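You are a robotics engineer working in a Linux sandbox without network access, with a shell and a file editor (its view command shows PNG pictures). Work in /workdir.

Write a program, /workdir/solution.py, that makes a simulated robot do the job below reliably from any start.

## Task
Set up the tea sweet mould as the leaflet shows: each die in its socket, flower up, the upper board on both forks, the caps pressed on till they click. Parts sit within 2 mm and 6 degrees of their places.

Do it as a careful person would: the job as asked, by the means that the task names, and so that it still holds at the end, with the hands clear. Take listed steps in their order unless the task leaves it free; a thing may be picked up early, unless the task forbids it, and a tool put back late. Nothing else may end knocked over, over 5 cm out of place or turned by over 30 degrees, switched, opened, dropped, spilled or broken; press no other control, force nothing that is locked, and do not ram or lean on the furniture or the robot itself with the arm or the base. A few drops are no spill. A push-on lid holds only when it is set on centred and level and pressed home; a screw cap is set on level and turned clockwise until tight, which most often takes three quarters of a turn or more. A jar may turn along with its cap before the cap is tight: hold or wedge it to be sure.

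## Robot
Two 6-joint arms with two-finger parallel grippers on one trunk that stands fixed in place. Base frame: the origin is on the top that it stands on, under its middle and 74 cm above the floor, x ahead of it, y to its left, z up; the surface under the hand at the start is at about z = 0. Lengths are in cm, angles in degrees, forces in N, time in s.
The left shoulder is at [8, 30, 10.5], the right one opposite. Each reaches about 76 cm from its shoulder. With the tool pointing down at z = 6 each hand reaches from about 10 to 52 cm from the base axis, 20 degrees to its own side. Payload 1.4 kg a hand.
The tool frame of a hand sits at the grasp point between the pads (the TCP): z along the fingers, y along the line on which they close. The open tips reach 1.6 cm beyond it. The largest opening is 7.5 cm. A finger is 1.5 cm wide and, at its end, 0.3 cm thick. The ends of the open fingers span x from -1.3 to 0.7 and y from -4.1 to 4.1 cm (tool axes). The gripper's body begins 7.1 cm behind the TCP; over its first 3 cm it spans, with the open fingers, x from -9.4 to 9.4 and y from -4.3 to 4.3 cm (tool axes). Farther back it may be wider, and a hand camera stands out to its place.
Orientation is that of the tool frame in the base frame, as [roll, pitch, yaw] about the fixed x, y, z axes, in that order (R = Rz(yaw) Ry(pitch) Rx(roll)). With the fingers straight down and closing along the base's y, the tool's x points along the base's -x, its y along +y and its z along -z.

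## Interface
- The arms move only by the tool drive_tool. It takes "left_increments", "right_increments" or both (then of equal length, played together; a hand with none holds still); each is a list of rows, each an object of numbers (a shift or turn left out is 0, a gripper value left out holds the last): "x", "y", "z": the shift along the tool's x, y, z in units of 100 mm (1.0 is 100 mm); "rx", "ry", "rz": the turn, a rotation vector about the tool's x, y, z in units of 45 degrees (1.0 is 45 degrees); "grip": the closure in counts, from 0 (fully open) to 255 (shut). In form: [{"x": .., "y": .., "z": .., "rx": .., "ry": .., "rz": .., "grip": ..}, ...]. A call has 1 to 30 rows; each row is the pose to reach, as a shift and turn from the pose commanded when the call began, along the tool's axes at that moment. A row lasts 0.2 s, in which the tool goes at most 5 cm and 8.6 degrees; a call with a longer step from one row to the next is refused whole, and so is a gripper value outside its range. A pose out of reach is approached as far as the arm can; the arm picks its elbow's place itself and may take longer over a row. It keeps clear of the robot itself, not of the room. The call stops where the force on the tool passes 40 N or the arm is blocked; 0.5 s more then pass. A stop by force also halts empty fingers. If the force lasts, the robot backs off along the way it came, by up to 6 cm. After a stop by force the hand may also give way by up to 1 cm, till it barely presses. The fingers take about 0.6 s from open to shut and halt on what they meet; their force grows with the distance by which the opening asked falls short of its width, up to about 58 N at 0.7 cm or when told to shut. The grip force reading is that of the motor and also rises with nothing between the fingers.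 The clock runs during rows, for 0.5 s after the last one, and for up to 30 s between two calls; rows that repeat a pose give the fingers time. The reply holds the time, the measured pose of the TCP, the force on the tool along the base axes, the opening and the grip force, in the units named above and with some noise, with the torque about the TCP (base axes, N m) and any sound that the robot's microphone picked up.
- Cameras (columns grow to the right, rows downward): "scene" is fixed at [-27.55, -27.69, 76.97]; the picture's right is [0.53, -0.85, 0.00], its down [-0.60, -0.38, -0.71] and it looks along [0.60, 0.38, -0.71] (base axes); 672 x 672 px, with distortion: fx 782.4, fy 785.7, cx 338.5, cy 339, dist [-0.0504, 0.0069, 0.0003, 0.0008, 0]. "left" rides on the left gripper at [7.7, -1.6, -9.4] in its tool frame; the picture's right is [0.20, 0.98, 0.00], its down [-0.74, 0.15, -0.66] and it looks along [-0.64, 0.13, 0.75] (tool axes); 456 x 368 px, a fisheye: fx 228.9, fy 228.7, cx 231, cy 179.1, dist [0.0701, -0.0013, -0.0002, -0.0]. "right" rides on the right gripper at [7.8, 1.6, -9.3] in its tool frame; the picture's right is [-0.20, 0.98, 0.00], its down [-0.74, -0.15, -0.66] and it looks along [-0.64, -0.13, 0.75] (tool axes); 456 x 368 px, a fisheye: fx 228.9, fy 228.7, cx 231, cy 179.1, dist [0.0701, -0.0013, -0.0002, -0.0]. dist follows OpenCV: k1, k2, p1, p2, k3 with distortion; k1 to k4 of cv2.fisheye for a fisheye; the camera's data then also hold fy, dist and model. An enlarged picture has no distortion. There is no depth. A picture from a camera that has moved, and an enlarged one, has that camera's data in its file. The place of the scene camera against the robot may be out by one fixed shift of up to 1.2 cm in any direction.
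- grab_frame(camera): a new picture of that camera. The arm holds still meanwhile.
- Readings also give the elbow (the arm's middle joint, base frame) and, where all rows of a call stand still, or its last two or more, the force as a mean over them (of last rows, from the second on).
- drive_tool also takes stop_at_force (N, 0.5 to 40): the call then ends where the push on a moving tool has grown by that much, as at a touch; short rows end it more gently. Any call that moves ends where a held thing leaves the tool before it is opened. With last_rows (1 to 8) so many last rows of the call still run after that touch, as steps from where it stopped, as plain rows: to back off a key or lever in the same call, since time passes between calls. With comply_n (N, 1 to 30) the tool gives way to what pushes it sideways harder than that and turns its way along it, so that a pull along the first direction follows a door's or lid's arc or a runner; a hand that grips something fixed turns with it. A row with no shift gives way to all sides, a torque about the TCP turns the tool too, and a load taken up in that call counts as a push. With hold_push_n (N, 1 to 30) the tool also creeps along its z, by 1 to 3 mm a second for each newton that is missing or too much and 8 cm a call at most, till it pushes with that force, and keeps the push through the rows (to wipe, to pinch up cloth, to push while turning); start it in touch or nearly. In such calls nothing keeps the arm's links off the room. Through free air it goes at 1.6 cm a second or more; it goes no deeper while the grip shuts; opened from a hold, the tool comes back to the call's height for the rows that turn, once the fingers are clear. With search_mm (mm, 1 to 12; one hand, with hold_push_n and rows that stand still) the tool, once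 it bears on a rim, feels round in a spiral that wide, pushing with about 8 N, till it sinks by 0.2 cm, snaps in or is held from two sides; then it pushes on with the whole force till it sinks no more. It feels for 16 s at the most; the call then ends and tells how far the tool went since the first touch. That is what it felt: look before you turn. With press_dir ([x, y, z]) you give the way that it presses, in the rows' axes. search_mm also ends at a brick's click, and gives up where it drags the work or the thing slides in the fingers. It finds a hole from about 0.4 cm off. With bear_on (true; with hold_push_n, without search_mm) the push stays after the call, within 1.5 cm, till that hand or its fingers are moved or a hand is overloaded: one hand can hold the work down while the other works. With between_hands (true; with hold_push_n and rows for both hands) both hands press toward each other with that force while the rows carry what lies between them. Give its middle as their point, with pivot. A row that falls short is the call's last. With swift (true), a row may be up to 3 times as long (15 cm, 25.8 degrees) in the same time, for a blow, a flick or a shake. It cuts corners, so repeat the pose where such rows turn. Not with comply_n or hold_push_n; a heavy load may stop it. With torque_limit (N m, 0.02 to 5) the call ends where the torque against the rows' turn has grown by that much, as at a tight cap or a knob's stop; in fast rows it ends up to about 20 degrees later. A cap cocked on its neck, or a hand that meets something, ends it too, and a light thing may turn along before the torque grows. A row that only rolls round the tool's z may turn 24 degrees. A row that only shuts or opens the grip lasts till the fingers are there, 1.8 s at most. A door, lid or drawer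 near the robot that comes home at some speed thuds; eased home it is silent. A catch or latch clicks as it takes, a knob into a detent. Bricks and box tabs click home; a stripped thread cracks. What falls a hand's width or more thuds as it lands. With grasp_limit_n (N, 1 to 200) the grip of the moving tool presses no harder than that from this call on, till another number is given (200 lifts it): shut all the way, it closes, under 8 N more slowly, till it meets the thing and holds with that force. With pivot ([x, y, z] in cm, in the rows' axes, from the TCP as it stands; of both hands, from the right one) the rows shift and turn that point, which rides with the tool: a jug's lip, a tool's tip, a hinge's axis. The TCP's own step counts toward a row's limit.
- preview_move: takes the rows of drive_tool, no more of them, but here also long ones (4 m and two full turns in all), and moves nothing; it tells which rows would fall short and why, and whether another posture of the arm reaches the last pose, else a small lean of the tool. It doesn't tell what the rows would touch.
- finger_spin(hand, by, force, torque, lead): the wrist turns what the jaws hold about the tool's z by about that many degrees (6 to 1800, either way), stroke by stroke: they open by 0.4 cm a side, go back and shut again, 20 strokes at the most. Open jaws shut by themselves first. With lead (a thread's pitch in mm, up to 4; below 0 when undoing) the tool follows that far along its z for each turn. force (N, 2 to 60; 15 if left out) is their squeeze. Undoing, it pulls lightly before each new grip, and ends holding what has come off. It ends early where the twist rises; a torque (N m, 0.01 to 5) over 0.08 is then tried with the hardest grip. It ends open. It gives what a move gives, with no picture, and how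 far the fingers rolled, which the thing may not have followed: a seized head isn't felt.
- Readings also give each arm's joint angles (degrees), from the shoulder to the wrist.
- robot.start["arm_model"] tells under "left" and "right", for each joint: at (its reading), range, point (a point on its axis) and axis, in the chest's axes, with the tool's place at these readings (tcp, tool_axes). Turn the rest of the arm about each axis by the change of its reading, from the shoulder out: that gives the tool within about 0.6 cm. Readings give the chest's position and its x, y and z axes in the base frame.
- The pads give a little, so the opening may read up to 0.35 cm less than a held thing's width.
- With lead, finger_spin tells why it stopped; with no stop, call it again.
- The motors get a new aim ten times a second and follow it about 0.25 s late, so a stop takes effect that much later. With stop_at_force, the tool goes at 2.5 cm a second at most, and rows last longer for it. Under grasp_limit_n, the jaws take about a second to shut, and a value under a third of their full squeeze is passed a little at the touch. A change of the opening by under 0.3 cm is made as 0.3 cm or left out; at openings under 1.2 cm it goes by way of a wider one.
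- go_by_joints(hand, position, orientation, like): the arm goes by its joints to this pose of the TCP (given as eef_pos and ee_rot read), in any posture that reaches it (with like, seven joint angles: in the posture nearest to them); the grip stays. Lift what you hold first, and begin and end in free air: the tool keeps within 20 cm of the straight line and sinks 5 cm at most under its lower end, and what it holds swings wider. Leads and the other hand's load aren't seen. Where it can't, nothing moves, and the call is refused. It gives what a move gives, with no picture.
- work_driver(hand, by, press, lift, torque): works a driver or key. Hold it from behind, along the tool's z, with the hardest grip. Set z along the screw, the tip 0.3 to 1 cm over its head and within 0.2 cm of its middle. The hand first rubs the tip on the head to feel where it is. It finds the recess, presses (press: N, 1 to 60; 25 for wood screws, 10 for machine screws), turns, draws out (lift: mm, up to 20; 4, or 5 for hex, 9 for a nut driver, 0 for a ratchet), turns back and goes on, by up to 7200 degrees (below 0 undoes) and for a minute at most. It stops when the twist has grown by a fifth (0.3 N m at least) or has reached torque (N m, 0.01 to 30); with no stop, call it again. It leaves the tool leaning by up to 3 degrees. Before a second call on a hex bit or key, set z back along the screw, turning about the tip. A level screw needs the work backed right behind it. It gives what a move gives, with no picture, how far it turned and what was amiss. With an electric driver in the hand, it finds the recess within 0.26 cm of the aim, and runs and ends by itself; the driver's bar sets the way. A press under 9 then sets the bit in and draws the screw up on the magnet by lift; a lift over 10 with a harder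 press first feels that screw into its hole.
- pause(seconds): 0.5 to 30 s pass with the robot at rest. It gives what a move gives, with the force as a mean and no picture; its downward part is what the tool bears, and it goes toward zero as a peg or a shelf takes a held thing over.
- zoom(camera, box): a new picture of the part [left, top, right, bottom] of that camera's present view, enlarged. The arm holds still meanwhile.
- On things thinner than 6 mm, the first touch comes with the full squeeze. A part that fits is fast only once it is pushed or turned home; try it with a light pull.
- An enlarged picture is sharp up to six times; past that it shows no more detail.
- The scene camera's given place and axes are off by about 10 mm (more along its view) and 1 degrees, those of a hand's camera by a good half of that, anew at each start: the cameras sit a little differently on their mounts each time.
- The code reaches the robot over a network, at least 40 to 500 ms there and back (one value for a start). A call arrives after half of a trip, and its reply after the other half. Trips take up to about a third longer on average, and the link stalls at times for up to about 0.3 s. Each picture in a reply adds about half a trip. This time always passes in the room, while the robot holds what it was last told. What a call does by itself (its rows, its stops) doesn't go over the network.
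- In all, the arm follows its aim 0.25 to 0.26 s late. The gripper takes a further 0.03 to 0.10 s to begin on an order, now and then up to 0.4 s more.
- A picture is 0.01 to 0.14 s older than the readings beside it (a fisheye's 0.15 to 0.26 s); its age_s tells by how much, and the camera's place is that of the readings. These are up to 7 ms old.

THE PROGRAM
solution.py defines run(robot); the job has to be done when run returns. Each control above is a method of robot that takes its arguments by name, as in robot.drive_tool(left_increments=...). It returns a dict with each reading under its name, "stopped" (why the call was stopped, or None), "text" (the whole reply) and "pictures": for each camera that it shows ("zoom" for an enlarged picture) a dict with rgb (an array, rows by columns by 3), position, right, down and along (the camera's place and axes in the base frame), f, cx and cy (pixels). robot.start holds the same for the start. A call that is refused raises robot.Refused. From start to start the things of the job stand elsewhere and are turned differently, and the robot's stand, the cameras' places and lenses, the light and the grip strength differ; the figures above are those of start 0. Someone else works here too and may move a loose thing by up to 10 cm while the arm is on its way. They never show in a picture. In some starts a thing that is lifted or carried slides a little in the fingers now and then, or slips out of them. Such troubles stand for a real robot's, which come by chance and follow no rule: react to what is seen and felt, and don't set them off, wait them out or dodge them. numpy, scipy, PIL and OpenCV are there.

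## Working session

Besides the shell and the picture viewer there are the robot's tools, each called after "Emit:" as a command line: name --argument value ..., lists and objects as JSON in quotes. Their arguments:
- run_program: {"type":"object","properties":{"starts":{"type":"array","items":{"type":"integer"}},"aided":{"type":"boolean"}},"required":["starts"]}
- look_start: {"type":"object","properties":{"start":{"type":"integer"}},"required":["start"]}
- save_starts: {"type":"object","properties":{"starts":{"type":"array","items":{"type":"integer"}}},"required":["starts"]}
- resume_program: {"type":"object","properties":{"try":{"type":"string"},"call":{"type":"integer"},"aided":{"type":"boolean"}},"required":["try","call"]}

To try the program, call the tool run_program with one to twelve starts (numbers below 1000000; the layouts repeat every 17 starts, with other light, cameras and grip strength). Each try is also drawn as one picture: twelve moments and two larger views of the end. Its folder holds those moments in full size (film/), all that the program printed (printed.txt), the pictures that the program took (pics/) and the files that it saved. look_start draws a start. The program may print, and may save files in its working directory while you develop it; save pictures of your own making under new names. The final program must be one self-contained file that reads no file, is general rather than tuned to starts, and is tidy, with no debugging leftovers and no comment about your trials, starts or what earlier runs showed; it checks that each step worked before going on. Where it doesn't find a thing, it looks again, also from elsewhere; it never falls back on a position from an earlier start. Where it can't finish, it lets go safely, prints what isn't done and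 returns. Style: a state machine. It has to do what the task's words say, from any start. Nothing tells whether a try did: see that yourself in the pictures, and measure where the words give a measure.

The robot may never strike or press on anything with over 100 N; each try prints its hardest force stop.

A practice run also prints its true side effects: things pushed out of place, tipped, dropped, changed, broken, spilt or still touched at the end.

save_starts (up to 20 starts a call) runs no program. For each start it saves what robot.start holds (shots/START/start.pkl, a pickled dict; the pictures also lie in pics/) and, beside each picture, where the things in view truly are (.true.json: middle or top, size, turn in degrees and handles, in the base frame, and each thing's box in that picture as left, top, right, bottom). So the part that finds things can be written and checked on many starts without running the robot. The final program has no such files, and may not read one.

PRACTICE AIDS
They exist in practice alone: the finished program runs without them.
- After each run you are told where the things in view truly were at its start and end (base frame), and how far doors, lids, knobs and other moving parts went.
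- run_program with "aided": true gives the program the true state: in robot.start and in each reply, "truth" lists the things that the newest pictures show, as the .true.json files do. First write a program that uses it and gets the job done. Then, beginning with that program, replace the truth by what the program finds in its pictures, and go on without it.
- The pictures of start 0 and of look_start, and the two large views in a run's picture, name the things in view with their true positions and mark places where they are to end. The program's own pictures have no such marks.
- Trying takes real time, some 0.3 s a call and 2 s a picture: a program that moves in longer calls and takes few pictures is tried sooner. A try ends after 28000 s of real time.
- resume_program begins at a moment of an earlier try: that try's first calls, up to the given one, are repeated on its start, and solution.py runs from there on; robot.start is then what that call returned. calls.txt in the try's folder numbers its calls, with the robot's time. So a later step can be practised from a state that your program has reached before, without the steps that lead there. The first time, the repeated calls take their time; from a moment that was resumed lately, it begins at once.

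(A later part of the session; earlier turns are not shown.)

```bash
cd /workdir; ls runs/006_start6/pics/*.png | xargs -n1 basename | tr '\n' ' '; python3 -c "
import cv2,glob,numpy as np,json
fs=sorted(glob.glob('runs/006_start6/pics/*zoom.png'))
g=lambda f:np.clip(255*(cv2.imread(f)/140.)**.6,0,255).astype(np.uint8)
big=[g(f) for f in fs[-5:]]
print([json.load(open(f[:-3]+'json'))['f'] for f in fs[-5:]])
cv2.imwrite('/tmp/a.png',np.vstack([np.hstack(big[:2]),np.hstack(big[2:4])]))
raw=sorted(glob.glob('runs/006_start6/pics/*left.png'))[1:]
cv2.imwrite('/tmp/b.png',np.vstack([np.hstack([g(raw[i]) for i in (0,3,5)]),np.hstack([g(fs[2*i]) for i in (0,3,5)])]))
"
```

```text
000_left.png 000_right.png 000_scene.png 002_left.png 003_zoom.png 005_right.png 006_zoom.png 009_left.png 010_zoom.png 012_right.png 013_zoom.png 015_left.png 016_zoom.png 019_right.png 020_zoom.png 022_left.png 023_zoom.png 025_right.png 026_zoom.png 029_left.png 030_zoom.png 032_right.png 033_zoom.png 035_left.png 036_zoom.png 039_right.png 040_zoom.png 043_zoom.png 047_zoom.png 050_zoom.png 054_zoom.png 058_zoom.png [2138.8, 2138.8, 2138.8, 2138.8, 2138.8]
```

View /tmp/a.png

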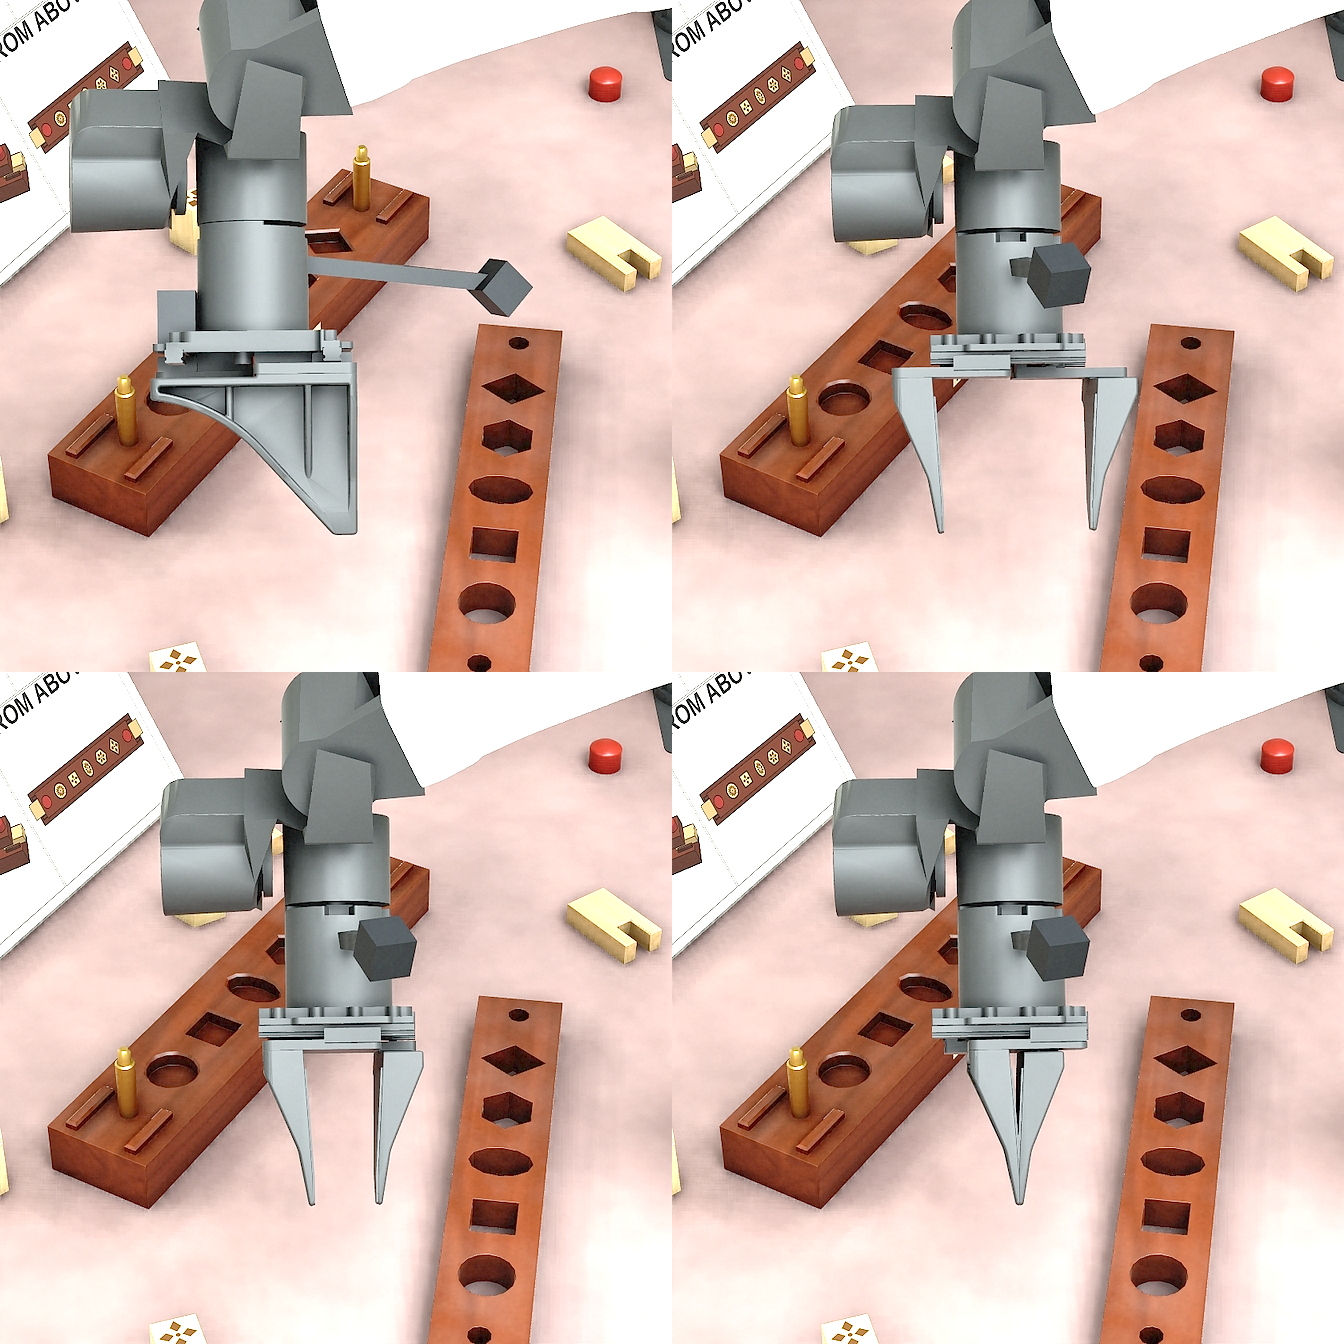

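View /tmp/b.png

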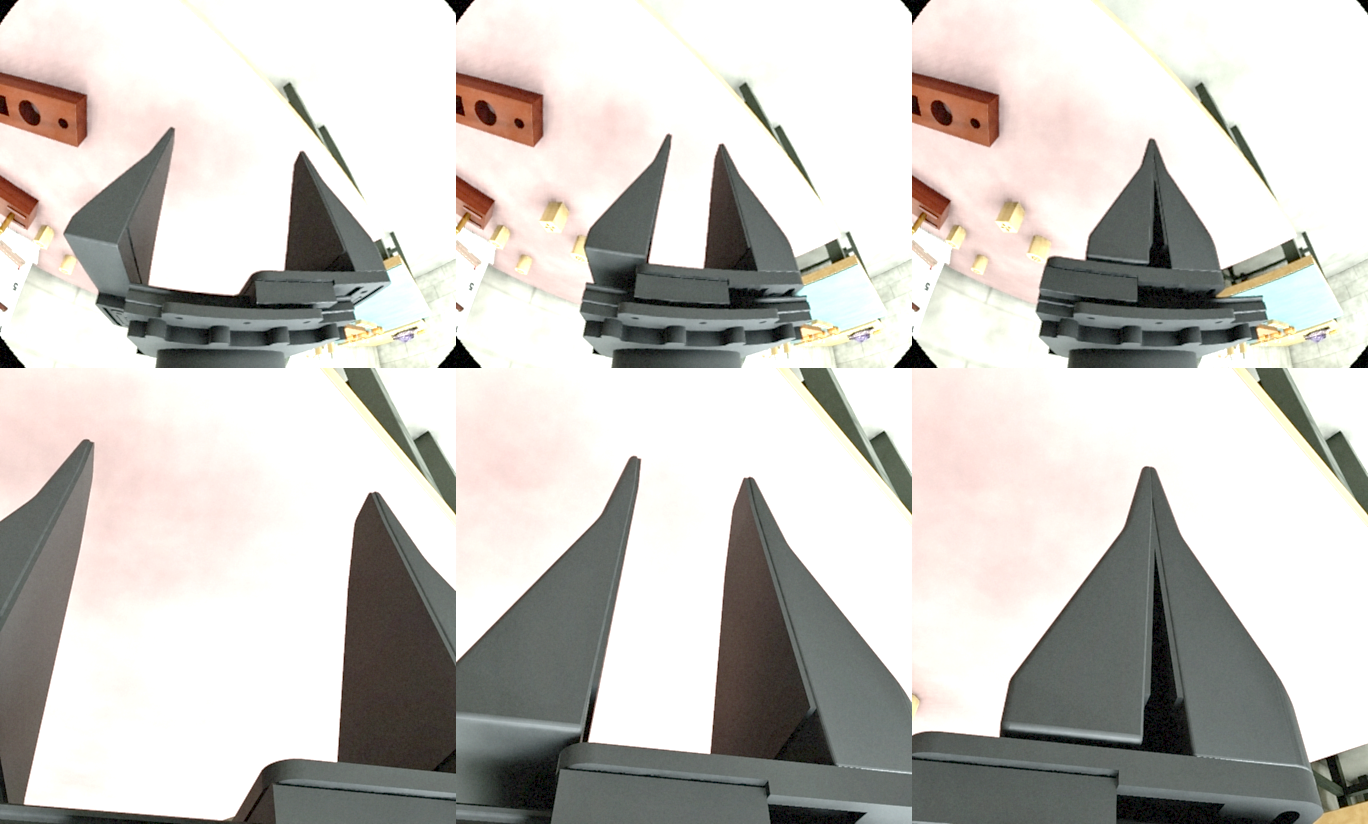

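```bash
cd /workdir; cat > dev/col.py <<'EOF'
import pickle,json,numpy as np,cv2
np.set_printoptions(precision=2,suppress=True,linewidth=200,floatmode='fixed',sign=' ')
def proj(p,X):
    d=np.array(X)-p['position']; x,y,z=d@p['right'],d@p['down'],d@p['along']
    x=x/z;y=y/z;r2=x*x+y*y;k=1+p['dist'][0]*r2+p['dist'][1]*r2*r2
    return p['cx']+p['f']*x*k,p['cy']+p['fy']*y*k
for s in range(17):
    st=pickle.load(open(f'shots/{s}/start.pkl','rb')); p=st['pictures']['scene']
    im=cv2.GaussianBlur(p['rgb'].astype(np.float32),(0,0),.7); L=np.log(im+6)
    F=np.dstack([L[...,0]-L[...,1],L[...,1]-L[...,2],L[...,1]])
    gx,gy=np.meshgrid(np.arange(10,55,1.),np.arange(-45,45,1.)); u,v=proj(p,np.c_[gx.ravel(),gy.ravel(),0*gx.ravel()])
    ok=(u>0)&(v>0)&(u<671)&(v<671); f=F[v[ok].astype(int),u[ok].astype(int)]
    f=f[(f[:,2]>4.0)&(f[:,0]>.12)&(f[:,0]<.6)]; tab=np.median(f,0); o={}
    for t in json.load(open(f'shots/{s}/pics/000_scene.true.json'))['things']:
        l,tp,r,b=t['box']; f=F[max(tp,0):b,max(l,0):r].reshape(-1,3)-tab
        k=t['name'].split()[-1]
        if k in('die','fork'): f=f[f[:,1]>.2]
        elif k=='board': f=f[f[:,0]>.25]
        elif k=='cap': f=f[f[:,0]>.5]
        else: f=f[f[:,2]>.3]
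        if len(f)>30:o.setdefault(k,[]).append(np.median(f,0))
    print(s,'tab',np.r_[tab[:2],np.exp(tab[2])],*[f'{k}{np.median(o[k],0)}' for k in ('die','board','cap','leaflet') if k in o])
im=[]
for s in range(1,13):
    st=pickle.load(open(f'shots/{s}/start.pkl','rb')); im.append(st['pictures'][['left','right'][s in(1,2,7,8,9)]]['rgb'][...,::-1])
cv2.imwrite('/tmp/a.png',np.vstack([np.hstack(im[i:i+4]) for i in (0,4,8)]))
EOF
python3 dev/col.py
```

```text
0 tab [   0.32    0.12  123.34] die[ 0.01  0.43 -0.16] board[ 0.49  0.25 -1.05] cap[ 1.16  0.16 -1.41] leaflet[-0.24 -0.04  0.62]
1 tab [  0.15  -0.02 113.71] die[-0.07  0.32  0.27] board[ 0.52  0.30 -1.18] cap[ 0.98  0.09 -1.10] leaflet[-0.22  0.01  0.65]Traceback (most recent call last):
  File "/workdir/dev/col.py", line 15, in <module>
    l,tp,r,b=t['box']; f=F[max(tp,0):b,max(l,0):r].reshape(-1,3)-tab
             ~^^^^^^^
KeyError: 'box'
```

View /tmp/a.png

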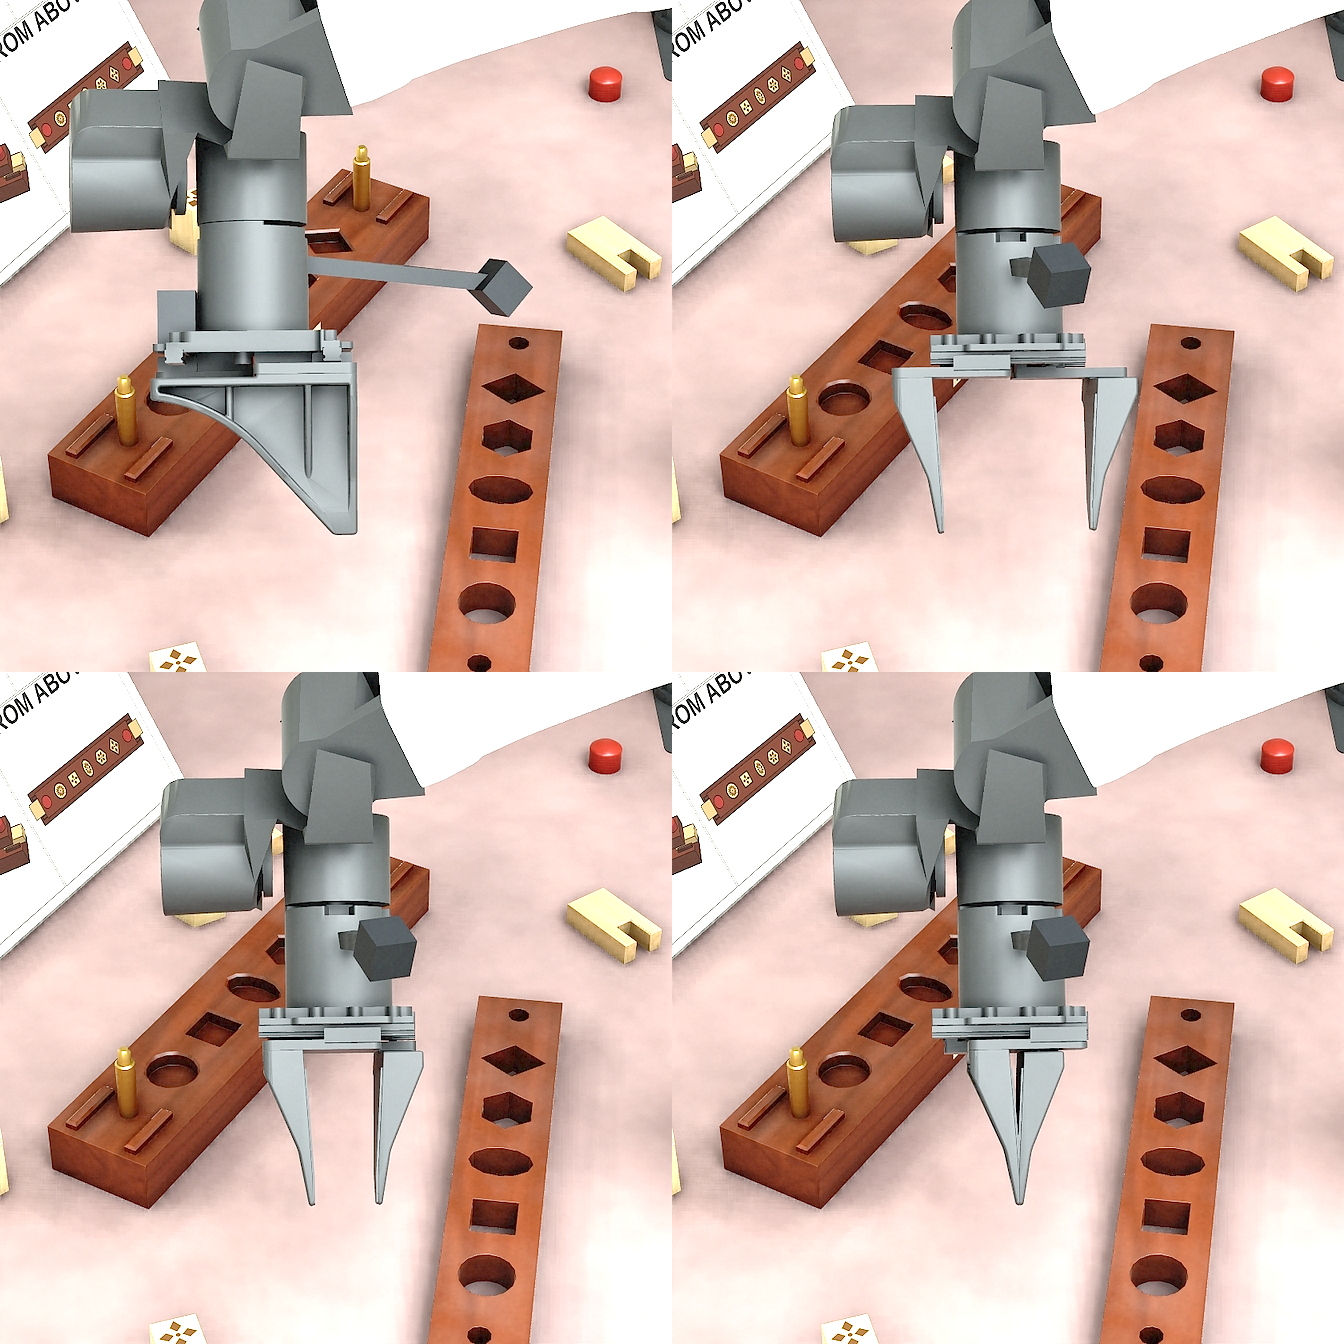

